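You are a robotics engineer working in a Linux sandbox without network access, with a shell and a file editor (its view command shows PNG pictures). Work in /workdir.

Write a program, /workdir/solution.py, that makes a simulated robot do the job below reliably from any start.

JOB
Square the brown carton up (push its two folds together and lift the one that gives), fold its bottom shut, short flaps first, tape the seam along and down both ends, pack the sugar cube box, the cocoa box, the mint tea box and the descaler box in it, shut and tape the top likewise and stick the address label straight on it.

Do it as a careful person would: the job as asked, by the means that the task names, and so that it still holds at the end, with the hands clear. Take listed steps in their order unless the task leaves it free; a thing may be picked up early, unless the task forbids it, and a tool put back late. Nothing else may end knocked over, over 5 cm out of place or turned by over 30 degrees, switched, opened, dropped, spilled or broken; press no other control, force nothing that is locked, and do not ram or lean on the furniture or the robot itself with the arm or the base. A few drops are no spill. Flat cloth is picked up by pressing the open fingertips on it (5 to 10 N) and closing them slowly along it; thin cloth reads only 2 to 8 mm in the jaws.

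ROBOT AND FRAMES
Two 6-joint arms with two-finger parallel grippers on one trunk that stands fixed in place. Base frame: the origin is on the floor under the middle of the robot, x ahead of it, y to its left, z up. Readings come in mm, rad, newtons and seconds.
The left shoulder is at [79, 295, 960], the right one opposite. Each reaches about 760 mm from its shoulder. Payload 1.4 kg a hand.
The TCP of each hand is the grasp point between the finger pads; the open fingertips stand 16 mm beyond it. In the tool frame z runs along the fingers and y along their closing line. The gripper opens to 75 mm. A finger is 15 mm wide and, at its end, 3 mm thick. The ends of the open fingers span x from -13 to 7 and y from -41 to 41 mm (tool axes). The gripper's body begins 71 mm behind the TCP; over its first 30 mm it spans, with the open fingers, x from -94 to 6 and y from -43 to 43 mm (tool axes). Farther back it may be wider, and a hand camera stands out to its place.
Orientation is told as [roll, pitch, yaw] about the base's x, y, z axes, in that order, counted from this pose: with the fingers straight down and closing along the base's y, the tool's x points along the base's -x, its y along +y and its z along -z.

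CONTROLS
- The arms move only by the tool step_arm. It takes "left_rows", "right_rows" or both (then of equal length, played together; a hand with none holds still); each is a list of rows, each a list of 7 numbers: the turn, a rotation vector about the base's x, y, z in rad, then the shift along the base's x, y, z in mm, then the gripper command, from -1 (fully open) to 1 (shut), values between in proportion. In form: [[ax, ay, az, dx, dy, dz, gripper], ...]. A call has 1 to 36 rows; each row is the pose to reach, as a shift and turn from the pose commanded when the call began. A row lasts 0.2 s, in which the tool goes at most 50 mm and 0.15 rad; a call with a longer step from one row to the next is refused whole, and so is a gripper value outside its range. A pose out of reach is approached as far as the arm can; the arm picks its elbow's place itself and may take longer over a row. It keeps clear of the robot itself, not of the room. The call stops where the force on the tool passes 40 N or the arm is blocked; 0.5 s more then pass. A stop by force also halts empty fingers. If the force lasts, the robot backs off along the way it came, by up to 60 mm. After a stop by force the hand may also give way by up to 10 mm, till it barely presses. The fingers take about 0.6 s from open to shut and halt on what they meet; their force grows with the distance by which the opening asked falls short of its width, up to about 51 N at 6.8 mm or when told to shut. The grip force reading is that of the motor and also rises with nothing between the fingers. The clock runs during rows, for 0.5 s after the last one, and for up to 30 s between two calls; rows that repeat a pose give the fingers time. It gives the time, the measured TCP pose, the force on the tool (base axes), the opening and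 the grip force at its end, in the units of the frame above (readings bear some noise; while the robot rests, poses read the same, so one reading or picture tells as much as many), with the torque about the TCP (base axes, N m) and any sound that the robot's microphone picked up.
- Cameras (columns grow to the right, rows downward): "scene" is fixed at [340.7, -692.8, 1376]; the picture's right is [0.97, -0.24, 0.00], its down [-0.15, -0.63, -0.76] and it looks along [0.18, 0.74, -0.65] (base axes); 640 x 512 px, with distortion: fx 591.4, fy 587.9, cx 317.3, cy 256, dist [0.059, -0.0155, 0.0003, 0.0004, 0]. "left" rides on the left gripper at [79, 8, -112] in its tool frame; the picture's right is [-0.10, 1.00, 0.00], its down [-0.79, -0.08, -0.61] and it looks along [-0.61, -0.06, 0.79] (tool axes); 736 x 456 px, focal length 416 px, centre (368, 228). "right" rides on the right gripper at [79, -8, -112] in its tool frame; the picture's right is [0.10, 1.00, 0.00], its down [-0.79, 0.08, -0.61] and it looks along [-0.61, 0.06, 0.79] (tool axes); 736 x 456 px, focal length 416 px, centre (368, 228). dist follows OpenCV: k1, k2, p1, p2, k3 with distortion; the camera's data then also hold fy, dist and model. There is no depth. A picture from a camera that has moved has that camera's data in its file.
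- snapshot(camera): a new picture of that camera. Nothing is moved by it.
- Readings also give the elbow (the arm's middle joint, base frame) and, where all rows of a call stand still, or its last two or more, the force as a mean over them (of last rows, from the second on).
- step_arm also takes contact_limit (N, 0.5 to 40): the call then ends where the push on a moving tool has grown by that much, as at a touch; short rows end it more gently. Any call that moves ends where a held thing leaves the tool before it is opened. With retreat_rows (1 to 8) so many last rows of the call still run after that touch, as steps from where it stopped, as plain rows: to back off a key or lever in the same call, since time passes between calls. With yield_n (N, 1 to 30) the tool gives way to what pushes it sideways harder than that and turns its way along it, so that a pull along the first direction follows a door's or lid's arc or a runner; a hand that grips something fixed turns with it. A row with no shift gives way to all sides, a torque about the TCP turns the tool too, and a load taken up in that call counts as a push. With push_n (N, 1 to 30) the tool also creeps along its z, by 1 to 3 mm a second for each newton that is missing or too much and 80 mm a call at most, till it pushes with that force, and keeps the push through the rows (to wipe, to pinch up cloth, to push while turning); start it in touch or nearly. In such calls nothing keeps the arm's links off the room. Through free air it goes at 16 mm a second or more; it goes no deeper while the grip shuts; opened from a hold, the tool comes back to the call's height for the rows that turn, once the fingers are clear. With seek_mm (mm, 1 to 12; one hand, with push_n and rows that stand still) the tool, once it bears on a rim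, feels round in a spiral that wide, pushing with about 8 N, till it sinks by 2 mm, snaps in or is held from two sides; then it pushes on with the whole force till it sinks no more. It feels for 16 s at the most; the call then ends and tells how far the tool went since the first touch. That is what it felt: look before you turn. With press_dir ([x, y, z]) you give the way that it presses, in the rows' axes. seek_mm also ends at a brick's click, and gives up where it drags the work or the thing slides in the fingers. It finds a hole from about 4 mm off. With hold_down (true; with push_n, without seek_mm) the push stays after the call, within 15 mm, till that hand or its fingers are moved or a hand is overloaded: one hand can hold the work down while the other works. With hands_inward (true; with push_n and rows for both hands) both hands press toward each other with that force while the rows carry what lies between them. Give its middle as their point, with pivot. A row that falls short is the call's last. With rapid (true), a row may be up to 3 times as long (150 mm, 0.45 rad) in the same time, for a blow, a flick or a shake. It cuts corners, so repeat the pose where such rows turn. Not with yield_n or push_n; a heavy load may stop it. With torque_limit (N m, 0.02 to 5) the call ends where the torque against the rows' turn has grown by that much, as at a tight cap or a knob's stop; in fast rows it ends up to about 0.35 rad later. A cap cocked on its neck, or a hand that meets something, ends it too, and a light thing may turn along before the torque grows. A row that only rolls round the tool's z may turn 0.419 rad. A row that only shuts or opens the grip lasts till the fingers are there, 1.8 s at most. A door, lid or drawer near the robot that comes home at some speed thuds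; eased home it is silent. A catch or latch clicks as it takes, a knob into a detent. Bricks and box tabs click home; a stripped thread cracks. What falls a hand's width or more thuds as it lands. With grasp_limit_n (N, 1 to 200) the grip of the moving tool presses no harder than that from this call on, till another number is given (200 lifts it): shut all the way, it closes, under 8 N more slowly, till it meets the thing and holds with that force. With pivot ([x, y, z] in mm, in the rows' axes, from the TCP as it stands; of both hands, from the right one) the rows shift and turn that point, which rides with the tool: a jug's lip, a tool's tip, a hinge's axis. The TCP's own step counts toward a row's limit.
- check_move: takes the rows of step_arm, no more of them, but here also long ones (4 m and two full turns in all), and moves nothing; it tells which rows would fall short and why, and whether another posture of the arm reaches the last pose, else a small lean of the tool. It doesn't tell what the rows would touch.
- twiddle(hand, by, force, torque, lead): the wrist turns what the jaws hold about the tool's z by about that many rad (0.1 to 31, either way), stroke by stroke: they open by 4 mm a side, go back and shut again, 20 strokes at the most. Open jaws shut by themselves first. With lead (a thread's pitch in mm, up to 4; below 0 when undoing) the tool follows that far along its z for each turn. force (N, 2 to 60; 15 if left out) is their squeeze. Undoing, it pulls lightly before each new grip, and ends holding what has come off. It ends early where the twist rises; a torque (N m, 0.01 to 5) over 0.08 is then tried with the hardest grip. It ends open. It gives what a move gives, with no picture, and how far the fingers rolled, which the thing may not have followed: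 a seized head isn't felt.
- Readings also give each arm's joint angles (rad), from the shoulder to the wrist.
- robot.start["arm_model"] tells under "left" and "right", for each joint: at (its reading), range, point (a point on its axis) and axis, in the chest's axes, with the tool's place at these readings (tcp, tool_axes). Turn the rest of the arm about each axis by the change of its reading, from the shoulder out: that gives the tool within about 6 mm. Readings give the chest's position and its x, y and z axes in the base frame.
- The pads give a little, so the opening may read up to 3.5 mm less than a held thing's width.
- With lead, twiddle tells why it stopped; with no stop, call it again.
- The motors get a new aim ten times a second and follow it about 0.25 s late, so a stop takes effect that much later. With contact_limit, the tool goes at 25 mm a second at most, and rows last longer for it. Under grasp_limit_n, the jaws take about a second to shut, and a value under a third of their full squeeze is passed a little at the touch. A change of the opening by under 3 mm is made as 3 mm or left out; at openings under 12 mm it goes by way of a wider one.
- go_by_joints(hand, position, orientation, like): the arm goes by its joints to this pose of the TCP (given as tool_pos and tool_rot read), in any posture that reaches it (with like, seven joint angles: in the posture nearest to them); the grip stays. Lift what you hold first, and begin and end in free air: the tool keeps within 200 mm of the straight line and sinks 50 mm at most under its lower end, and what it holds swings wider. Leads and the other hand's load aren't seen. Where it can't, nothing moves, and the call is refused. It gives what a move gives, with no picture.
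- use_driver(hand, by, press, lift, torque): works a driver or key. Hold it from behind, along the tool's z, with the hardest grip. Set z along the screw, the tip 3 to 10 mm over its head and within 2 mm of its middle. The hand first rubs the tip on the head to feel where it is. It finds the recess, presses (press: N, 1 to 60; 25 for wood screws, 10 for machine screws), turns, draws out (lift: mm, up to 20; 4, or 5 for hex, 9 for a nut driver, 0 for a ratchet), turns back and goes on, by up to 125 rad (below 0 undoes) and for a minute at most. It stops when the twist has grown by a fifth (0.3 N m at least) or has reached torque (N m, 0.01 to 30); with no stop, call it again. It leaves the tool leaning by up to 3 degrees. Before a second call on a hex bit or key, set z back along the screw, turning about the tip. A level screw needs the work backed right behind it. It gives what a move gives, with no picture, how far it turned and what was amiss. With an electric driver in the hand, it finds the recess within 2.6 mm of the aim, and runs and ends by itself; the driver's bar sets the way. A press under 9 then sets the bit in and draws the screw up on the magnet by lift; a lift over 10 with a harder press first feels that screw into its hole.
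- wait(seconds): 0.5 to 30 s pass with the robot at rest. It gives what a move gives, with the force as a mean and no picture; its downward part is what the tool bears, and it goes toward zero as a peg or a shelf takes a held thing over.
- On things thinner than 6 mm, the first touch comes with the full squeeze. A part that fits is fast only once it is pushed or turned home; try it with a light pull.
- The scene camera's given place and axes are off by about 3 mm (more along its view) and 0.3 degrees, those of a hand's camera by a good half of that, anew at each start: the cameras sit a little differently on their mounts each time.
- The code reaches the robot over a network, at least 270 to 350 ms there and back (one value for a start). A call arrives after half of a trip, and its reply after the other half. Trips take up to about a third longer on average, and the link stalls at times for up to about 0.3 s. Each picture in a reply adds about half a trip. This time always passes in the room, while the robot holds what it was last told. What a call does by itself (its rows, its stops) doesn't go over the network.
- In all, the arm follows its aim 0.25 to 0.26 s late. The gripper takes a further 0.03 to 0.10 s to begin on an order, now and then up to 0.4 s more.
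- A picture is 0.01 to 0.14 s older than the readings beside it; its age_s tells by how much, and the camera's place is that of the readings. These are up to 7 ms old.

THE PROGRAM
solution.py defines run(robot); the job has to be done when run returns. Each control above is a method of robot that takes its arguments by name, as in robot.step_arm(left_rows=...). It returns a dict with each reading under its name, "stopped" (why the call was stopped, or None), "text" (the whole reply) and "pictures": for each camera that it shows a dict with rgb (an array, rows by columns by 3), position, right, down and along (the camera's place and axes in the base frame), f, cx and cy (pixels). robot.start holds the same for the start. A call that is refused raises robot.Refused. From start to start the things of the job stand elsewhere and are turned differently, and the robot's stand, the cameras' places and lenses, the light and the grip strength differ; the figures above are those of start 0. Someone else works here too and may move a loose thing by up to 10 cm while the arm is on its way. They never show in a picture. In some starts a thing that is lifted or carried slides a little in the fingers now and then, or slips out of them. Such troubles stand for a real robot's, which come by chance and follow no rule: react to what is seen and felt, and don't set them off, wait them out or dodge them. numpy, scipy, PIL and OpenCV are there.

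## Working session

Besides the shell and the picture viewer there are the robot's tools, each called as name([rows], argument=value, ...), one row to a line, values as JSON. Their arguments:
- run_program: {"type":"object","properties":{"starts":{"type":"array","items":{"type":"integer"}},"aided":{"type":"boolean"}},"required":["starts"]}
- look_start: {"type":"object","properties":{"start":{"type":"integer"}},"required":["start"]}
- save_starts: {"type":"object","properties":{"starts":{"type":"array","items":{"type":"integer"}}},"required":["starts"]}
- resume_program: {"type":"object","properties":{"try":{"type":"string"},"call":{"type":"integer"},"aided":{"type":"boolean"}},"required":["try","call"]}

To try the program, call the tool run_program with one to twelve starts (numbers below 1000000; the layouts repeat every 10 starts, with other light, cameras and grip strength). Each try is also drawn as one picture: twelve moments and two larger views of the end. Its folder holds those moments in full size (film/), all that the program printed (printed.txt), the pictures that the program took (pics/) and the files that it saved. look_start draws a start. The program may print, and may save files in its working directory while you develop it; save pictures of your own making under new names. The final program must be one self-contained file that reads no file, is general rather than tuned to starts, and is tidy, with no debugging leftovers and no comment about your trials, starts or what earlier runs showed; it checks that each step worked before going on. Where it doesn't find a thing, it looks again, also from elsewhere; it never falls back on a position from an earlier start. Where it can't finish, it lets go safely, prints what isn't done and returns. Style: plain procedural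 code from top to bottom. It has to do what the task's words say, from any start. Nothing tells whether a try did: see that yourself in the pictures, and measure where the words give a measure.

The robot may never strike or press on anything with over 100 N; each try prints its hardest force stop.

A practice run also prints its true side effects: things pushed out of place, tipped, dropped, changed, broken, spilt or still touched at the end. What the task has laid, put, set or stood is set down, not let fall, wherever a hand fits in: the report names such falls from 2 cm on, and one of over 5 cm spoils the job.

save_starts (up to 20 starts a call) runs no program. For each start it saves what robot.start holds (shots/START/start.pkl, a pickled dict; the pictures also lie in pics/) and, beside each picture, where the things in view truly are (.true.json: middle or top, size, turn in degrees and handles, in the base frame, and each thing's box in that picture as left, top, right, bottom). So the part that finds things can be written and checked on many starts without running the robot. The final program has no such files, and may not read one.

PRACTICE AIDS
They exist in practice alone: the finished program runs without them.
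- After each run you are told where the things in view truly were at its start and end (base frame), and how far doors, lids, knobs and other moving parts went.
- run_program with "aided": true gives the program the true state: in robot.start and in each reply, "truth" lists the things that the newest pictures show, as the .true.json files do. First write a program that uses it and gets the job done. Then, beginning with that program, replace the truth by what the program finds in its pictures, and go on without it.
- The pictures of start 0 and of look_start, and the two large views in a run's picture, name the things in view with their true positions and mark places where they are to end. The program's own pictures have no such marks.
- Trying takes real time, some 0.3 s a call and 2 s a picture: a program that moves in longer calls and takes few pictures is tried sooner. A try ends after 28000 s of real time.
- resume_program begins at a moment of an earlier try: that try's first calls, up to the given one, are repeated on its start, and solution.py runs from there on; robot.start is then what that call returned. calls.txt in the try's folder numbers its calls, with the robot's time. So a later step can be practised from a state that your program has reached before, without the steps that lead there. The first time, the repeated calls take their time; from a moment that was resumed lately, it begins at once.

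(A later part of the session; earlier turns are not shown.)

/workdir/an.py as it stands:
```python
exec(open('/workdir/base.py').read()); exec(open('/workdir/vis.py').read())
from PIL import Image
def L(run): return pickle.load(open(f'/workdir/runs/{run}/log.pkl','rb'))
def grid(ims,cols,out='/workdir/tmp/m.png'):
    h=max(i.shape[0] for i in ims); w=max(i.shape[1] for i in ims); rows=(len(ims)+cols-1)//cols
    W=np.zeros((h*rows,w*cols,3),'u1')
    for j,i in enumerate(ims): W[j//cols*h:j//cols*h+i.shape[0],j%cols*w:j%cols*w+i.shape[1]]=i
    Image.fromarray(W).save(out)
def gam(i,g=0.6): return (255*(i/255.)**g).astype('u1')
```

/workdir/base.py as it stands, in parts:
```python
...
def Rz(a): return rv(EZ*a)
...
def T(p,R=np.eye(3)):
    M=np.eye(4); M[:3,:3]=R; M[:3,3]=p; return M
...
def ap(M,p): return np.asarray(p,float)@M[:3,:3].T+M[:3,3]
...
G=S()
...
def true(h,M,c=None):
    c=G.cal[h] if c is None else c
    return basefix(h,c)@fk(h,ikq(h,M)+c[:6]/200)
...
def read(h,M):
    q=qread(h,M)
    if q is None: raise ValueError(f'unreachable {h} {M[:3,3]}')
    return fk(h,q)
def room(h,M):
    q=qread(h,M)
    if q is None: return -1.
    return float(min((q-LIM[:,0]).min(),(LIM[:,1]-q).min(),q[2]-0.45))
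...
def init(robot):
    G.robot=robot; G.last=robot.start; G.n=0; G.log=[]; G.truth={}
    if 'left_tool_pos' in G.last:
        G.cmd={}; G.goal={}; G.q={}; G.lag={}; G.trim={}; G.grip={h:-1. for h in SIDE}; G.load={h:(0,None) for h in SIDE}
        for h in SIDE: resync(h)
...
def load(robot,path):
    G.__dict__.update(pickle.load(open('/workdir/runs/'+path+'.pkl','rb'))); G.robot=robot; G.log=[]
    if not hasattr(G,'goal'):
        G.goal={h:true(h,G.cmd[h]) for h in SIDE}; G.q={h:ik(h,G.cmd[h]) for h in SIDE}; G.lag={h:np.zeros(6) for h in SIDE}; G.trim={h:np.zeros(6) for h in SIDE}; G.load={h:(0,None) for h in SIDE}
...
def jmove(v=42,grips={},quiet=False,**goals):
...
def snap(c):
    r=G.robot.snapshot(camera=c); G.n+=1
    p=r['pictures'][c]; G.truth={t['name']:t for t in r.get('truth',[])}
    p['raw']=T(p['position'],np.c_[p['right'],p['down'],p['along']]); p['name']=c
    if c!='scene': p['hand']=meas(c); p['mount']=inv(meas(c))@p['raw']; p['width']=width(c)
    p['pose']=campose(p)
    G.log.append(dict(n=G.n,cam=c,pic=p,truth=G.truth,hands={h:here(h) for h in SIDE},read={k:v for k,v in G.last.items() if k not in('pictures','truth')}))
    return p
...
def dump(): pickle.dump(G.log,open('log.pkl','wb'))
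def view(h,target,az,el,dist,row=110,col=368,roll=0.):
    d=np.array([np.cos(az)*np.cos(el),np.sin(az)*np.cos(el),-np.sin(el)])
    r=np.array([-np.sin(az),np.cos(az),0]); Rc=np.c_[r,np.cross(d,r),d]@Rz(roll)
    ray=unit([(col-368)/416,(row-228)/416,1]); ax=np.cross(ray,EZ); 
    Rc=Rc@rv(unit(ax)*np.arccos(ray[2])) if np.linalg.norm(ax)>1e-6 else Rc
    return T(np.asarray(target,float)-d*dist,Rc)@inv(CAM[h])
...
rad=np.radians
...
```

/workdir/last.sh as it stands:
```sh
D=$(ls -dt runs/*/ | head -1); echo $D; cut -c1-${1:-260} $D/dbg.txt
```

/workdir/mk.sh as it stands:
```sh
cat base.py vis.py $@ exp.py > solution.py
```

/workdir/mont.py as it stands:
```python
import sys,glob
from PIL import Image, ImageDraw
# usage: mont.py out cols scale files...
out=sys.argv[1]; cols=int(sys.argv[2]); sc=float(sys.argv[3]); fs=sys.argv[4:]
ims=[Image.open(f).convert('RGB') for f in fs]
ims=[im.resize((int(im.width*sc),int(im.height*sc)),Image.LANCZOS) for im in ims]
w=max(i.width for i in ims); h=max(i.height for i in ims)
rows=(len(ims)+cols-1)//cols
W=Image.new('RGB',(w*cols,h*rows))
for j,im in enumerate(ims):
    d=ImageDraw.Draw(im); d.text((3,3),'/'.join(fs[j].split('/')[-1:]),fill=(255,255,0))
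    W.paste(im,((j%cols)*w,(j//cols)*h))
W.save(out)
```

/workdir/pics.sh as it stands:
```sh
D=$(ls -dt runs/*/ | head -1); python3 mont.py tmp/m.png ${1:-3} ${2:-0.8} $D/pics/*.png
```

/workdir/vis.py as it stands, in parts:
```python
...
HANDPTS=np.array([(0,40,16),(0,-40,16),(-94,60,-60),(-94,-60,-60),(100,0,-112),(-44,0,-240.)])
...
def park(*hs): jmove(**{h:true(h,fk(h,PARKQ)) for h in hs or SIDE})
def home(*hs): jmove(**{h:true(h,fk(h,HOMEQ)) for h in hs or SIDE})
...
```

resume_program(try="015_start2", call=88, aided=true)

```text
start 2: the program ran to its end; ended at 208 s after 21 calls; force stops 0; side effects: parcel left is still touched; parcel gun is still touched; picture: runs/016_start2/film.png
truly, at the start (base frame, mm): brown carton middle [455.0, 44.0, 752.0], turned -90.0 degrees; sugar cube box middle [360.0, 244.0, 768.0], turned 0.0 degrees; brown carton inside top [410.0, 44.0, 828.0], turned -90.0 degrees; cocoa box middle [360.0, 344.0, 770.0], turned 0.0 degrees; mint tea box middle [485.0, 244.0, 770.0], turned 0.0 degrees; descaler box middle [485.0, 344.0, 765.0], turned 0.0 degrees; address label middle [614.0, 269.0, 825.0], turned -90.0 degrees; brown carton front bottom flap middle [366.0, 44.0, 752.0], turned to 0.0 degrees (shut 90.0, open 0.0); brown carton left bottom flap middle [370.0, 74.0, 758.0], turned to 0.0 degrees (shut 90.0, open 0.0); brown carton back bottom flap middle [366.0, -106.0, 761.0], turned to 0.0 degrees (shut 90.0, open 0.0); brown carton right bottom flap middle [370.0, -136.0, 754.0], turned to -0.0 degrees (shut 90.0, open 0.0); brown carton left wall middle [455.0, 74.0, 758.0], turned to 2.0 degrees (shut 90.0, open 0.0); brown carton back wall middle [455.0, -106.0, 761.0],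 turned to 178.0 degrees (shut 90.0, open 0.0); brown carton right wall middle [455.0, -136.0, 754.0], turned to 2.0 degrees (shut 90.0, open 0.0); brown carton left top flap middle [540.0, 74.0, 758.0], turned to 0.0 degrees (shut 90.0, open 0.0); brown carton front top flap middle [544.0, 44.0, 752.0], turned to 0.0 degrees (shut 90.0, open 0.0)
truly, at the end (base frame, mm): brown carton middle [455.0, 44.0, 752.0], turned -90.0 degrees; sugar cube box middle [360.0, 244.0, 768.0], turned 0.0 degrees; brown carton inside top [410.0, 44.0, 828.0], turned -90.0 degrees; cocoa box middle [360.0, 344.0, 770.0], turned 0.0 degrees; mint tea box middle [485.0, 244.0, 770.0], turned 0.0 degrees; descaler box middle [485.0, 344.0, 765.0], turned 0.0 degrees; address label middle [614.0, 269.0, 825.0], turned -90.0 degrees; brown carton left wall middle [455.0, 74.0, 758.0], turned to 2.0 degrees (shut 90.0, open 0.0); brown carton left bottom flap middle [370.0, 74.0, 758.0], turned to 0.0 degrees (shut 90.0, open 0.0); red tape gun middle [295.0, -160.0, 956.0], turned 0.0 degrees; brown carton front bottom flap middle [366.0, 44.0, 752.0], turned to 0.1 degrees (shut 90.0, open 0.0); brown carton left top flap middle [540.0, 74.0, 758.0], turned to 0.0 degrees (shut 90.0, open 0.0); brown carton front top flap middle [544.0, 44.0, 752.0], turned to 0.1 degrees (shut 90.0, open 0.0); brown carton back wall middle [455.0, -106.0, 761.0], turned to 178.0 degrees (shut 90.0, open 0.0); brown carton back bottom flap middle [366.0, -106.0, 761.0], turned to 0.4 degrees (shut 90.0, open 0.0); brown carton back top flap middle [544.0, -106.0, 761.0], turned to 0.4 degrees (shut 90.0, open 0.0)
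truly, parts that move: brown carton front bottom flap turns from 90 (shut) to 0 (open) degrees: 0 at the start, 0 to 0.1 on the way, 0.1 at the end; brown carton left bottom flap turns from 90 (shut) to 0 (open) degrees: 0 at the start, 0 to 0 on the way, 0 at the end; brown carton back bottom flap turns from 90 (shut) to 0 (open) degrees: 0 at the start, 0 to 0.5 on the way, 0.4 at the end; brown carton right bottom flap turns from 90 (shut) to 0 (open) degrees: -0 at the start, -0.1 to -0 on the way, 0 at the end; brown carton left wall turns from 90 (shut) to 0 (open) degrees: 2 at the start, 2 to 2 on the way, 2 at the end; brown carton back wall turns from 90 (shut) to 0 (open) degrees: 178 at the start, 178 to 178 on the way, 178 at the end; brown carton right wall turns from 90 (shut) to 0 (open) degrees: 2 at the start, 2 to 2 on the way, 2 at the end; brown carton left top flap turns from 90 (shut) to 0 (open) degrees: 0 at the start, 0 to 0 on the way, 0 at the end
```

```bash
cd /workdir; sh last.sh 300; sh pics.sh 2 1.4
```

```text
runs/016_start2/
TEST 35 12
#90 t=160.6 R [ 450.7 -104.6  951.5] e=[29.3 12.5 76.3] r=[  7.2 -19.1   5.2] F=[-3.  -0.2 11.1] w=21.9/53.7; 
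roller [ 529.2 -113.3  768.5]
roller 520 [ 518.6 -114.2  768.3] [ 2.9 -0.1  6.7]
roller 480 [ 479.  -115.5  768.6] [ 3.1 -1.5  5.4]
roller 400 [ 398.5 -114.9  768. ] [ 3.5 -1.   6.6]
#94 t=170.8 R [ 294.6 -103.  1011.7] e=[ 0.7 -0.   2.1] r=[-0.1 -0.8 -0. ] F=[-0.8  0.3 -6.4] w=21.9/54.5; 
roller [ 383.1 -110.3  833.3]
   T {'name': 'red tape gun', 'centre': [342.0, -112.0, 978.0], 'size': [307.0, 125.0, 58.0], 'yaw': -1.0, 'tilt': 90, 'foot_top_z': [816.0, 1140.0], 'handles': [[274.0, -112.0, 1045.0]]}
TEST 15 12
#97 t=179.4 R [519.2 -55.4 968.8] e=[15.7 14.5 77.9] r=[  9.6 -10.6   2.8] F=[-0.3 -0.5  9.9] w=21.9/54.4; 
roller [533.6 -66.4 770.3]
roller 520 [529.  -65.7 770.4] [ 3.7 -0.4  6.8]
roller 480 [489.5 -66.4 770.3] [ 4.7 -0.7  7.1]
roller 400 [408.4 -66.8 770.3] [ 4.6 -0.4  6.5]
#101 t=189.7 R [ 361.6  -53.4 1027.8] e=[ 1.1 -0.4 -0.4] r=[-0.1 -0.  -0.3] F=[ 0.  -0.4 -5.2] w=21.9/53.7; 
roller [381.1 -60.7 829.6]
   T {'name': 'red tape gun', 'centre': [393.0, -63.0, 980.0], 'size': [307.0, 125.0, 58.0], 'yaw': -3.0, 'tilt': 89, 'foot_top_z': [815.0, 1144.0], 'handles': [[353.0, -62.0, 1066.0]]}
TEST 55 10
#104 t=198.0 R [ 395.3 -153.5  909.6] e=[26.4  4.4 55.1] r=[  1.3 -21.9   5.8] F=[-1.9 -0.5  8.3] w=21.9/53.9; 
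roller [ 533.7 -160.9  766.4]
roller 520 [ 516.5 -162.   767.2] [2.5 0.2 2.7]
roller 480 [ 475.7 -161.5  767.4] [2.9 1.1 3.4]
MARGIN right -0.01163630086685119 [-0.1 -0.1  3.1 -0.4  0.6  1.5]
roller 400 [ 395.4 -161.7  767.5] [2.7 2.4 3.6]
MARGIN right -0.00519449980422193 [-0.1 -0.2  3.1 -0.3  0.6  1.5]
#108 t=207.5 R [ 238.6 -153.2  971.6] e=[ 0.9 -0.2  2.3] r=[-0.  -0.7 -0.4] F=[ 1.2  2.2 -6.8] w=21.9/54.2; 
roller [ 382.4 -161.2  833.9]
   T {'name': 'red tape gun', 'centre': [295.0, -160.0, 956.0], 'size': [307.0, 125.0, 58.0], 'yaw': 0.0, 'tilt': 90, 'foot_top_z': [817.0, 1095.0], 'handles': [[209.0, -160.0, 996.0]]}
```

View /workdir/tmp/m.png

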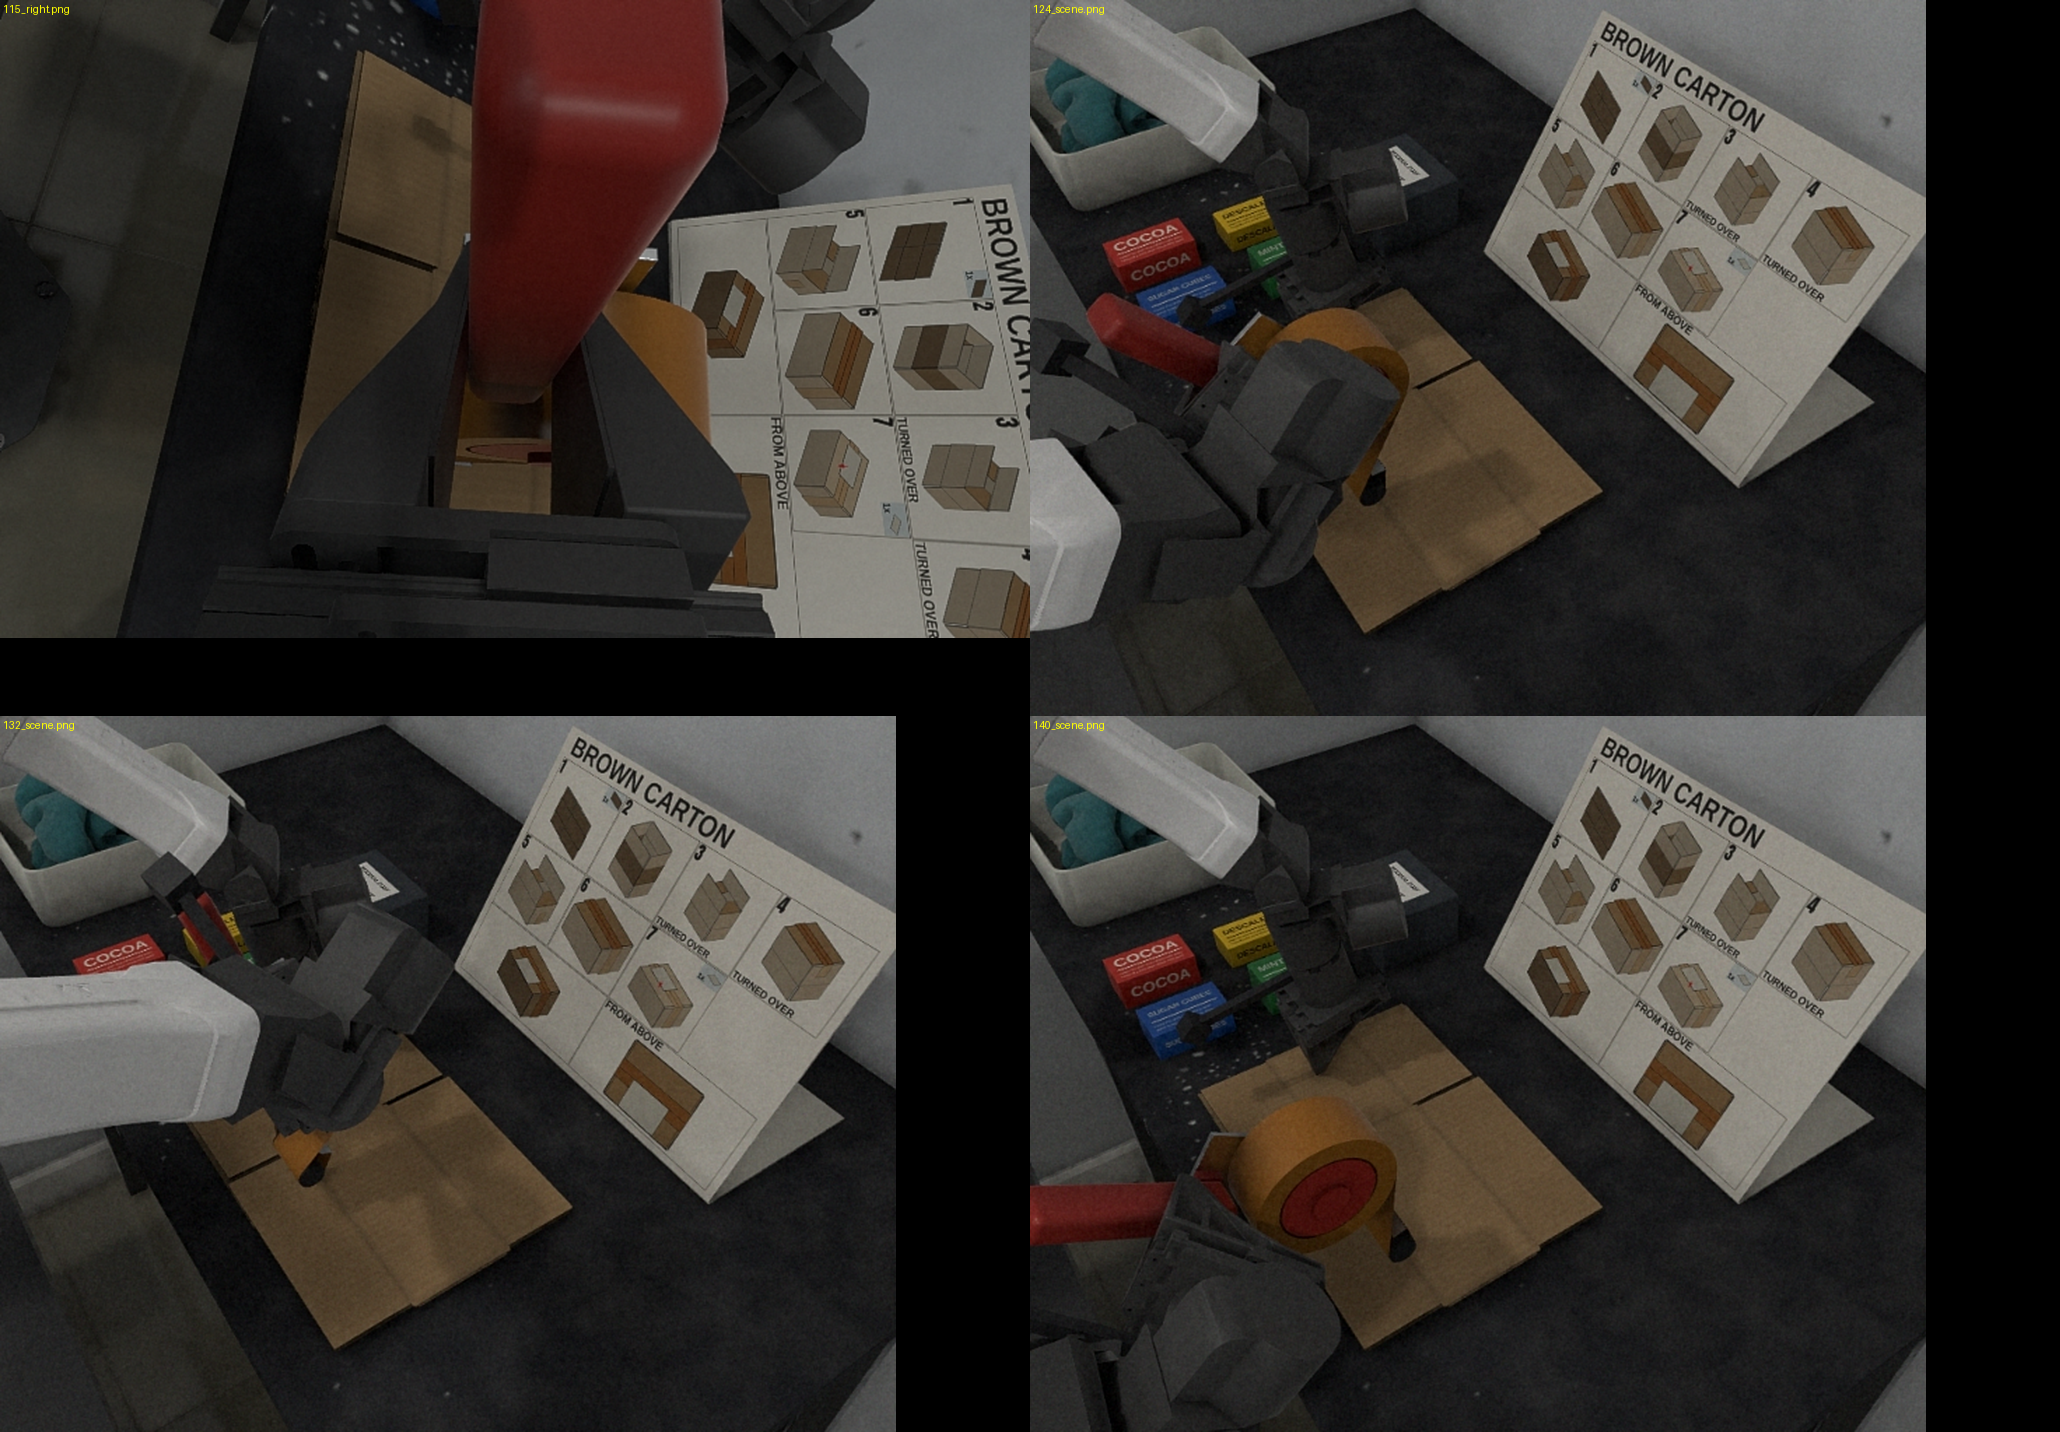

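```bash
cd /workdir; cat > exp.py <<'E'
def run(robot):
    init(robot); seen={}
    home('left','right')
    for h,tg,az,el in (('right',(480,-380,780),-0.2,50),('right',(800,-100,850),0.3,30),('left',(480,450,780),0.2,50)):
        for d in (330,400,450,280):
            M=view(h,tg,az,rad(el),d,140)
            if room(h,M)>0.02 and ap(M,HANDPTS)[:,2].min()>860 and ap(M,HANDPTS)[:,0].max()<650:
                jmove(quiet=True,**{h:M}); snap(h); seen.update(G.truth); break
    park(); snap('scene'); seen.update(G.truth)
    pickle.dump(seen,open('seen.pkl','wb')); dump()
E
sh mk.sh; sed -i 's/^def say/def say/' base.py
```

```text
(no output)
```

run_program(starts=[1,5,6,8,9], aided=true)

```text
start 1: the program ran to its end; ended at 15 s after 9 calls; force stops 0; side effects: none; picture: runs/017_start1/film.png
truly, at the start (base frame, mm): sugar cube box middle [404.0, 217.0, 768.0], turned -25.0 degrees; brown carton inside top [485.0, 19.0, 828.0], turned -111.0 degrees; cocoa box middle [395.0, 318.0, 770.0], turned 11.0 degrees; mint tea box middle [541.0, 225.0, 770.0], turned 28.0 degrees; descaler box middle [549.0, 333.0, 765.0], turned -4.0 degrees; address label middle [646.0, 282.0, 825.0], turned -89.0 degrees; brown carton back bottom flap middle [390.0, -106.0, 761.0], turned to 0.0 degrees (shut 90.0, open 0.0); brown carton right bottom flap middle [383.0, -135.0, 754.0], turned to -0.0 degrees (shut 90.0, open 0.0); brown carton front bottom flap middle [443.0, 34.0, 752.0], turned to 0.0 degrees (shut 90.0, open 0.0); brown carton left bottom flap middle [458.0, 61.0, 758.0], turned to 0.0 degrees (shut 90.0, open 0.0); brown carton back wall middle [473.0, -137.0, 761.0], turned to 178.0 degrees (shut 90.0, open 0.0);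 brown carton right wall middle [463.0, -166.0, 754.0], turned to 2.0 degrees (shut 90.0, open 0.0); brown carton left wall middle [537.0, 31.0, 758.0], turned to 2.0 degrees (shut 90.0, open 0.0); brown carton back top flap middle [556.0, -169.0, 761.0], turned to 0.0 degrees (shut 90.0, open 0.0); brown carton right top flap middle [542.0, -196.0, 754.0], turned to -0.0 degrees (shut 90.0, open 0.0); label feeder middle [672.0, 283.0, 787.0], turned -89.0 degrees
truly, at the end (base frame, mm): sugar cube box middle [404.0, 217.0, 768.0], turned -25.0 degrees; brown carton inside top [485.0, 19.0, 828.0], turned -111.0 degrees; cocoa box middle [395.0, 318.0, 770.0], turned 11.0 degrees; mint tea box middle [541.0, 225.0, 770.0], turned 28.0 degrees; descaler box middle [549.0, 333.0, 765.0], turned -4.0 degrees; address label middle [646.0, 282.0, 825.0], turned -89.0 degrees; teal t-shirt middle [488.0, 592.0, 799.0], its own corners (two of the hem, then the upper outer ends) [[495.0, 500.0, 758.0], [470.0, 603.0, 757.0], [612.0, 512.0, 767.0], [428.0, 525.0, 756.0]], the middle of its top edge [519.0, 701.0, 759.0], 12% lying open; kit crate middle [510.0, 601.0, 792.0], turned 0.0 degrees; red tape gun middle [496.0, -333.0, 779.0], turned -5.0 degrees
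truly, parts that move: brown carton back bottom flap turns from 90 (shut) to 0 (open) degrees: 0 at the start, 0 to 0 on the way, 0 at the end; brown carton right bottom flap turns from 90 (shut) to 0 (open) degrees: -0 at the start, -0 to -0 on the way, -0 at the end; brown carton front bottom flap turns from 90 (shut) to 0 (open) degrees: 0 at the start, 0 to 0 on the way, 0 at the end; brown carton left bottom flap turns from 90 (shut) to 0 (open) degrees: 0 at the start, 0 to 0 on the way, 0 at the end; brown carton back wall turns from 90 (shut) to 0 (open) degrees: 178 at the start, 178 to 178 on the way, 178 at the end; brown carton right wall turns from 90 (shut) to 0 (open) degrees: 2 at the start, 2 to 2 on the way, 2 at the end; brown carton left wall turns from 90 (shut) to 0 (open) degrees: 2 at the start, 2 to 2 on the way, 2 at the end; brown carton back top flap turns from 90 (shut) to 0 (open) degrees: 0 at the start, 0 to 0 on the way, 0 at the end

start 5: the program ran to its end; ended at 16 s after 9 calls; force stops 0; side effects: none; picture: runs/017_start5/film.png
truly, at the start (base frame, mm): brown carton middle [508.0, -119.0, 752.0], turned -74.0 degrees; sugar cube box middle [424.0, 153.0, 768.0], turned 20.0 degrees; brown carton inside top [465.0, -131.0, 828.0], turned -74.0 degrees; cocoa box middle [412.0, 259.0, 770.0], turned -13.0 degrees; mint tea box middle [537.0, 156.0, 770.0], turned -15.0 degrees; descaler box middle [534.0, 264.0, 765.0], turned -2.0 degrees; address label middle [668.0, 182.0, 825.0], turned -69.0 degrees; brown carton left bottom flap middle [418.0, -113.0, 758.0], turned to 0.0 degrees (shut 90.0, open 0.0); brown carton front bottom flap middle [423.0, -143.0, 752.0], turned to 0.0 degrees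 (shut 90.0, open 0.0); teal t-shirt middle [488.0, 492.0, 799.0], its own corners (two of the hem, then the upper outer ends) [[495.0, 400.0, 758.0], [470.0, 503.0, 757.0], [611.0, 412.0, 767.0], [428.0, 425.0, 756.0]], the middle of its top edge [519.0, 601.0, 759.0], 12% lying open; brown carton left wall middle [500.0, -90.0, 758.0], turned to 2.0 degrees (shut 90.0, open 0.0); brown carton back bottom flap middle [464.0, -287.0, 761.0], turned to 0.0 degrees (shut 90.0, open 0.0); kit crate middle [510.0, 501.0, 792.0], turned 0.0 degrees; brown carton back wall middle [550.0, -263.0, 761.0], turned to 178.0 degrees (shut 90.0, open 0.0); brown carton left top flap middle [582.0, -66.0, 758.0], turned to 0.0 degrees (shut 90.0, open 0.0); brown carton front top flap middle [594.0, -94.0, 752.0], turned to 0.0 degrees (shut 90.0, open 0.0)
truly, at the end (base frame, mm): sugar cube box middle [424.0, 153.0, 768.0], turned 20.0 degrees; brown carton inside top [465.0, -131.0, 828.0], turned -74.0 degrees; cocoa box middle [412.0, 259.0, 770.0], turned -13.0 degrees; mint tea box middle [537.0, 156.0, 770.0], turned -15.0 degrees; descaler box middle [534.0, 264.0, 765.0], turned -2.0 degrees; address label middle [668.0, 182.0, 825.0], turned -69.0 degrees; teal t-shirt middle [488.0, 492.0, 799.0], its own corners (two of the hem, then the upper outer ends) [[495.0, 400.0, 758.0], [470.0, 503.0, 757.0], [611.0, 412.0, 767.0], [428.0, 425.0, 756.0]], the middle of its top edge [519.0, 601.0, 759.0], 12% lying open; kit crate middle [510.0, 501.0, 792.0], turned 0.0 degrees; red tape gun middle [503.0, -462.0, 779.0], turned 3.0 degrees; brown carton right bottom flap middle [477.0, -315.0, 754.0], turned to -0.0 degrees (shut 90.0, open 0.0); brown carton back bottom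 flap middle [464.0, -287.0, 761.0], turned to 0.0 degrees (shut 90.0, open 0.0)
truly, parts that move: brown carton left bottom flap turns from 90 (shut) to 0 (open) degrees: 0 at the start, 0 to 0 on the way, 0 at the end; brown carton front bottom flap turns from 90 (shut) to 0 (open) degrees: 0 at the start, 0 to 0 on the way, 0 at the end; brown carton left wall turns from 90 (shut) to 0 (open) degrees: 2 at the start, 2 to 2 on the way, 2 at the end; brown carton back bottom flap turns from 90 (shut) to 0 (open) degrees: 0 at the start, 0 to 0 on the way, 0 at the end; brown carton back wall turns from 90 (shut) to 0 (open) degrees: 178 at the start, 178 to 178 on the way, 178 at the end; brown carton left top flap turns from 90 (shut) to 0 (open) degrees: 0 at the start, 0 to 0 on the way, 0 at the end; brown carton front top flap turns from 90 (shut) to 0 (open) degrees: 0 at the start, 0 to 0 on the way, 0 at the end; brown carton back top flap turns from 90 (shut) to 0 (open) degrees: 0 at the start, 0 to 0 on the way, 0 at the end

start 6: the program ran to its end; ended at 14 s after 9 calls; force stops 0; side effects: none; picture: runs/017_start6/film.png
truly, at the start (base frame, mm): brown carton middle [404.0, -16.0, 752.0], turned -71.0 degrees; sugar cube box middle [374.0, 192.0, 768.0], turned -26.0 degrees; brown carton inside top [362.0, -31.0, 828.0], turned -71.0 degrees; cocoa box middle [349.0, 292.0, 770.0], turned 20.0 degrees; mint tea box middle [481.0, 179.0, 770.0], turned -5.0 degrees; descaler box middle [480.0, 288.0, 765.0], turned -7.0 degrees; address label middle [618.0, 214.0, 825.0], turned -84.0 degrees; brown carton left bottom flap middle [314.0, -16.0, 758.0], turned to 0.0 degrees (shut 90.0, open 0.0); brown carton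 front bottom flap middle [320.0, -46.0, 752.0], turned to 0.0 degrees (shut 90.0, open 0.0); brown carton left wall middle [394.0, 12.0, 758.0], turned to 2.0 degrees (shut 90.0, open 0.0); brown carton back bottom flap middle [370.0, -187.0, 761.0], turned to 0.0 degrees (shut 90.0, open 0.0); brown carton right bottom flap middle [384.0, -214.0, 754.0], turned to -0.0 degrees (shut 90.0, open 0.0); brown carton back wall middle [454.0, -157.0, 761.0], turned to 178.0 degrees (shut 90.0, open 0.0); brown carton left top flap middle [474.0, 41.0, 758.0], turned to 0.0 degrees (shut 90.0, open 0.0); brown carton right wall middle [464.0, -186.0, 754.0], turned to 2.0 degrees (shut 90.0, open 0.0); brown carton front top flap middle [488.0, 14.0, 752.0], turned to 0.0 degrees (shut 90.0, open 0.0)
truly, at the end (base frame, mm): sugar cube box middle [374.0, 192.0, 768.0], turned -26.0 degrees; brown carton inside top [362.0, -31.0, 828.0], turned -71.0 degrees; cocoa box middle [349.0, 292.0, 770.0], turned 20.0 degrees; mint tea box middle [481.0, 179.0, 770.0], turned -5.0 degrees; descaler box middle [480.0, 288.0, 765.0], turned -7.0 degrees; address label middle [618.0, 214.0, 825.0], turned -84.0 degrees; teal t-shirt middle [437.0, 543.0, 799.0], its own corners (two of the hem, then the upper outer ends) [[445.0, 450.0, 758.0], [419.0, 553.0, 757.0], [561.0, 462.0, 767.0], [378.0, 475.0, 756.0]], the middle of its top edge [469.0, 651.0, 759.0], 12% lying open; kit crate middle [460.0, 551.0, 792.0], turned 0.0 degrees; red tape gun middle [474.0, -392.0, 779.0], turned 0.0 degrees; brown carton right bottom flap middle [384.0, -214.0, 754.0], turned to -0.0 degrees (shut 90.0, open 0.0); brown carton back bottom flap middle [370.0, -187.0, 761.0], turned to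 0.0 degrees (shut 90.0, open 0.0)
truly, parts that move: brown carton left bottom flap turns from 90 (shut) to 0 (open) degrees: 0 at the start, 0 to 0 on the way, 0 at the end; brown carton front bottom flap turns from 90 (shut) to 0 (open) degrees: 0 at the start, 0 to 0 on the way, 0 at the end; brown carton left wall turns from 90 (shut) to 0 (open) degrees: 2 at the start, 2 to 2 on the way, 2 at the end; brown carton back bottom flap turns from 90 (shut) to 0 (open) degrees: 0 at the start, 0 to 0 on the way, 0 at the end; brown carton right bottom flap turns from 90 (shut) to 0 (open) degrees: -0 at the start, -0 to -0 on the way, -0 at the end; brown carton back wall turns from 90 (shut) to 0 (open) degrees: 178 at the start, 178 to 178 on the way, 178 at the end; brown carton left top flap turns from 90 (shut) to 0 (open) degrees: 0 at the start, 0 to 0 on the way, 0 at the end; brown carton right wall turns from 90 (shut) to 0 (open) degrees: 2 at the start, 2 to 2 on the way, 2 at the end

start 8: the program ran to its end; ended at 15 s after 9 calls; force stops 0; side effects: none; picture: runs/017_start8/film.png
truly, at the start (base frame, mm): brown carton middle [417.0, -5.0, 752.0], turned -76.0 degrees; sugar cube box middle [326.0, 263.0, 768.0], turned -11.0 degrees; brown carton inside top [374.0, -16.0, 828.0], turned -76.0 degrees; cocoa box middle [288.0, 351.0, 770.0], turned 13.0 degrees; mint tea box middle [460.0, 238.0, 770.0], turned 13.0 degrees; descaler box middle [415.0, 369.0, 765.0], turned -14.0 degrees; address label middle [554.0, 250.0, 825.0], turned -87.0 degrees; brown carton left bottom flap middle [327.0, 3.0, 758.0], turned to 0.0 degrees (shut 90.0, open 0.0); brown carton front bottom flap middle [331.0, -27.0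, 752.0], turned to 0.0 degrees (shut 90.0, open 0.0); brown carton left wall middle [410.0, 24.0, 758.0], turned to 2.0 degrees (shut 90.0, open 0.0); brown carton back bottom flap middle [368.0, -172.0, 761.0], turned to 0.0 degrees (shut 90.0, open 0.0); brown carton left top flap middle [492.0, 45.0, 758.0], turned to 0.0 degrees (shut 90.0, open 0.0); brown carton right bottom flap middle [379.0, -200.0, 754.0], turned to -0.0 degrees (shut 90.0, open 0.0); brown carton front top flap middle [503.0, 17.0, 752.0], turned to 0.0 degrees (shut 90.0, open 0.0); brown carton back wall middle [454.0, -150.0, 761.0], turned to 178.0 degrees (shut 90.0, open 0.0); brown carton right wall middle [461.0, -180.0, 754.0], turned to 2.0 degrees (shut 90.0, open 0.0)
truly, at the end (base frame, mm): sugar cube box middle [326.0, 263.0, 768.0], turned -11.0 degrees; brown carton inside top [374.0, -16.0, 828.0], turned -76.0 degrees; cocoa box middle [288.0, 351.0, 770.0], turned 13.0 degrees; mint tea box middle [460.0, 238.0, 770.0], turned 13.0 degrees; descaler box middle [415.0, 369.0, 765.0], turned -14.0 degrees; address label middle [554.0, 250.0, 825.0], turned -87.0 degrees; teal t-shirt middle [388.0, 592.0, 799.0], its own corners (two of the hem, then the upper outer ends) [[395.0, 500.0, 758.0], [370.0, 603.0, 757.0], [512.0, 512.0, 767.0], [328.0, 525.0, 756.0]], the middle of its top edge [419.0, 701.0, 759.0], 12% lying open; kit crate middle [410.0, 601.0, 792.0], turned 0.0 degrees; red tape gun middle [433.0, -355.0, 779.0], turned -1.0 degrees; brown carton right bottom flap middle [379.0, -200.0, 754.0], turned to -0.0 degrees (shut 90.0, open 0.0)
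truly, parts that move: brown carton left bottom flap turns from 90 (shut) to 0 (open) degrees: 0 at the start, 0 to 0 on the way, 0 at the end; brown carton front bottom flap turns from 90 (shut) to 0 (open) degrees: 0 at the start, 0 to 0 on the way, 0 at the end; brown carton left wall turns from 90 (shut) to 0 (open) degrees: 2 at the start, 2 to 2 on the way, 2 at the end; brown carton back bottom flap turns from 90 (shut) to 0 (open) degrees: 0 at the start, 0 to 0 on the way, 0 at the end; brown carton left top flap turns from 90 (shut) to 0 (open) degrees: 0 at the start, 0 to 0 on the way, 0 at the end; brown carton right bottom flap turns from 90 (shut) to 0 (open) degrees: -0 at the start, -0 to -0 on the way, -0 at the end; brown carton front top flap turns from 90 (shut) to 0 (open) degrees: 0 at the start, 0 to 0 on the way, 0 at the end; brown carton back wall turns from 90 (shut) to 0 (open) degrees: 178 at the start, 178 to 178 on the way, 178 at the end

start 9: the program ran to its end; ended at 15 s after 9 calls; force stops 0; side effects: none; picture: runs/017_start9/film.png
truly, at the start (base frame, mm): brown carton middle [457.0, -44.0, 752.0], turned -97.0 degrees; sugar cube box middle [348.0, 178.0, 768.0], turned -21.0 degrees; brown carton inside top [412.0, -38.0, 828.0], turned -97.0 degrees; cocoa box middle [351.0, 278.0, 770.0], turned 5.0 degrees; mint tea box middle [507.0, 197.0, 770.0], turned -14.0 degrees; descaler box middle [509.0, 302.0, 765.0], turned 36.0 degrees; address label middle [631.0, 236.0, 825.0], turned -85.0 degrees; brown carton left bottom flap middle [376.0, -3.0, 758.0], turned to 0.0 degrees (shut 90.0, open 0.0); brown carton front bottom flap middle [368.0, -32.0, 752.0], turned to 0.0 degrees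 (shut 90.0, open 0.0); brown carton back bottom flap middle [349.0, -181.0, 761.0], turned to 0.0 degrees (shut 90.0, open 0.0); brown carton left wall middle [460.0, -14.0, 758.0], turned to 2.0 degrees (shut 90.0, open 0.0); brown carton right bottom flap middle [349.0, -211.0, 754.0], turned to -0.0 degrees (shut 90.0, open 0.0); brown carton back wall middle [437.0, -192.0, 761.0], turned to 178.0 degrees (shut 90.0, open 0.0); brown carton right wall middle [433.0, -223.0, 754.0], turned to 2.0 degrees (shut 90.0, open 0.0); brown carton left top flap middle [545.0, -25.0, 758.0], turned to 0.0 degrees (shut 90.0, open 0.0); teal t-shirt middle [438.0, 542.0, 799.0], its own corners (two of the hem, then the upper outer ends) [[445.0, 450.0, 758.0], [420.0, 553.0, 757.0], [562.0, 462.0, 767.0], [378.0, 475.0, 756.0]], the middle of its top edge [469.0, 651.0, 759.0], 12% lying open
truly, at the end (base frame, mm): sugar cube box middle [348.0, 178.0, 768.0], turned -21.0 degrees; brown carton inside top [412.0, -38.0, 828.0], turned -97.0 degrees; cocoa box middle [351.0, 278.0, 770.0], turned 5.0 degrees; mint tea box middle [507.0, 197.0, 770.0], turned -14.0 degrees; descaler box middle [509.0, 302.0, 765.0], turned 36.0 degrees; address label middle [631.0, 236.0, 825.0], turned -85.0 degrees; teal t-shirt middle [438.0, 542.0, 799.0], its own corners (two of the hem, then the upper outer ends) [[445.0, 450.0, 758.0], [420.0, 553.0, 757.0], [562.0, 462.0, 767.0], [378.0, 475.0, 756.0]], the middle of its top edge [469.0, 651.0, 759.0], 12% lying open; kit crate middle [460.0, 551.0, 792.0], turned 0.0 degrees; red tape gun middle [453.0, -399.0, 779.0], turned -2.0 degrees; brown carton right bottom flap middle [349.0, -211.0, 754.0], turned to -0.0 degrees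 (shut 90.0, open 0.0)
truly, parts that move: brown carton left bottom flap turns from 90 (shut) to 0 (open) degrees: 0 at the start, 0 to 0 on the way, 0 at the end; brown carton front bottom flap turns from 90 (shut) to 0 (open) degrees: 0 at the start, 0 to 0 on the way, 0 at the end; brown carton back bottom flap turns from 90 (shut) to 0 (open) degrees: 0 at the start, 0 to 0 on the way, 0 at the end; brown carton left wall turns from 90 (shut) to 0 (open) degrees: 2 at the start, 2 to 2 on the way, 2 at the end; brown carton right bottom flap turns from 90 (shut) to 0 (open) degrees: -0 at the start, -0 to -0 on the way, -0 at the end; brown carton back wall turns from 90 (shut) to 0 (open) degrees: 178 at the start, 178 to 178 on the way, 178 at the end; brown carton right wall turns from 90 (shut) to 0 (open) degrees: 2 at the start, 2 to 2 on the way, 2 at the end; brown carton left top flap turns from 90 (shut) to 0 (open) degrees: 0 at the start, 0 to 0 on the way, 0 at the end
```

```bash
cd /workdir; cat > t.py <<'E'
exec(open('an.py').read())
import glob,json
seen={}
for s in range(10):
    d={}
    for c in ('scene','right','left'):
        for t in json.load(open(f'shots/{s}/pics/000_{c}.true.json'))['things']: d[t['name']]=t
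    for f in glob.glob(f'runs/017_start{s}/seen.pkl'): d.update(pickle.load(open(f,'rb')))
    seen[s]=d
C={0:(504,-58,-106),1:(527,2,-111),2:(455,44,-90),3:(481,-40,-99),5:(508,-119,-74),6:(404,-16,-71),8:(417,-5,-76),9:(457,-44,-97)}
Gn={0:(511,-401,-6),1:(496,-333,-5),2:(479,-331,0),3:(479,-419,5),4:(430,-431,0),5:(503,-462,3),6:(474,-392,0),7:(529,-428,9),8:(433,-355,-1),9:(453,-399,-2)}
ims=[]
for s in range(10):
    im=np.full((420,560,3),255,'u1'); P=lambda X: np.array([[int(280-0.45*y),int(420-0.45*(x-50))] for x,y in X],'i4')
    def box(x,y,yaw,x0,x1,y0,y1,col): cv2.polylines(im,[P(ap(T([x,y,0],Rz(rad(yaw))),[(x0,y0,0),(x1,y0,0),(x1,y1,0),(x0,y1,0)])[:,:2])],True,col,1,cv2.LINE_AA)
    for k in range(100,1000,100): cv2.polylines(im,[P([(k,-600),(k,600)])],False,(230,230,230)); cv2.polylines(im,[P([(0,k-500),(1000,k-500)])],False,(230,230,230) if k!=500 else (150,150,150))
    d=seen[s]
    if s not in C: t=d['brown carton']; C[s]=(*t['centre'][:2],t['yaw'])
    box(*C[s],-105,255,-127,127,(160,100,30)); box(*Gn[s],-153,-24,-29,-7,(255,0,0)); box(*Gn[s],-18,90,-46,62,(255,128,0)); box(*Gn[s],90,153,-63,-25,(0,0,0))
    for n,t in d.items():
        if 'size' in t and 'centre' in t and 'brown' not in n and 'gun' not in n and 'yaw' in t:
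            a,b=t['size'][:2]; box(*t['centre'][:2],t['yaw'],-a/2,a/2,-b/2,b/2,(0,0,200))
            if 'leaf' in n or 'feeder' in n or 'crate' in n: print(s,n,t['centre'],t['size'],t['yaw'])
    cv2.putText(im,str(s),(5,20),0,0.7,(0,0,0)); ims.append(im)
grid(ims,3)
pickle.dump((C,Gn,seen),open('tmp/layouts.pkl','wb'))
E
python3 t.py
```

```text
1 label feeder [672.0, 283.0, 787.0] [120.0, 118.0, 75.0] -89.0
1 kit crate [510.0, 601.0, 792.0] [290.0, 220.0, 85.0] 0.0
3 label feeder [625.0, 172.0, 787.0] [120.0, 118.0, 75.0] -95.0
5 kit crate [510.0, 501.0, 792.0] [290.0, 220.0, 85.0] 0.0
5 carton leaflet [874.0, -163.0, 883.0] [420.0, 193.0, 265.0] -90.0
6 carton leaflet [775.0, -115.0, 883.0] [420.0, 193.0, 265.0] -80.0
6 kit crate [460.0, 551.0, 792.0] [290.0, 220.0, 85.0] 0.0
8 label feeder [580.0, 251.0, 787.0] [120.0, 118.0, 75.0] -87.0
8 carton leaflet [772.0, -83.0, 883.0] [420.0, 193.0, 265.0] -83.0
8 kit crate [410.0, 601.0, 792.0] [290.0, 220.0, 85.0] 0.0
9 carton leaflet [779.0, -133.0, 883.0] [420.0, 193.0, 265.0] -76.0
9 kit crate [460.0, 551.0, 792.0] [290.0, 220.0, 85.0] 0.0
```

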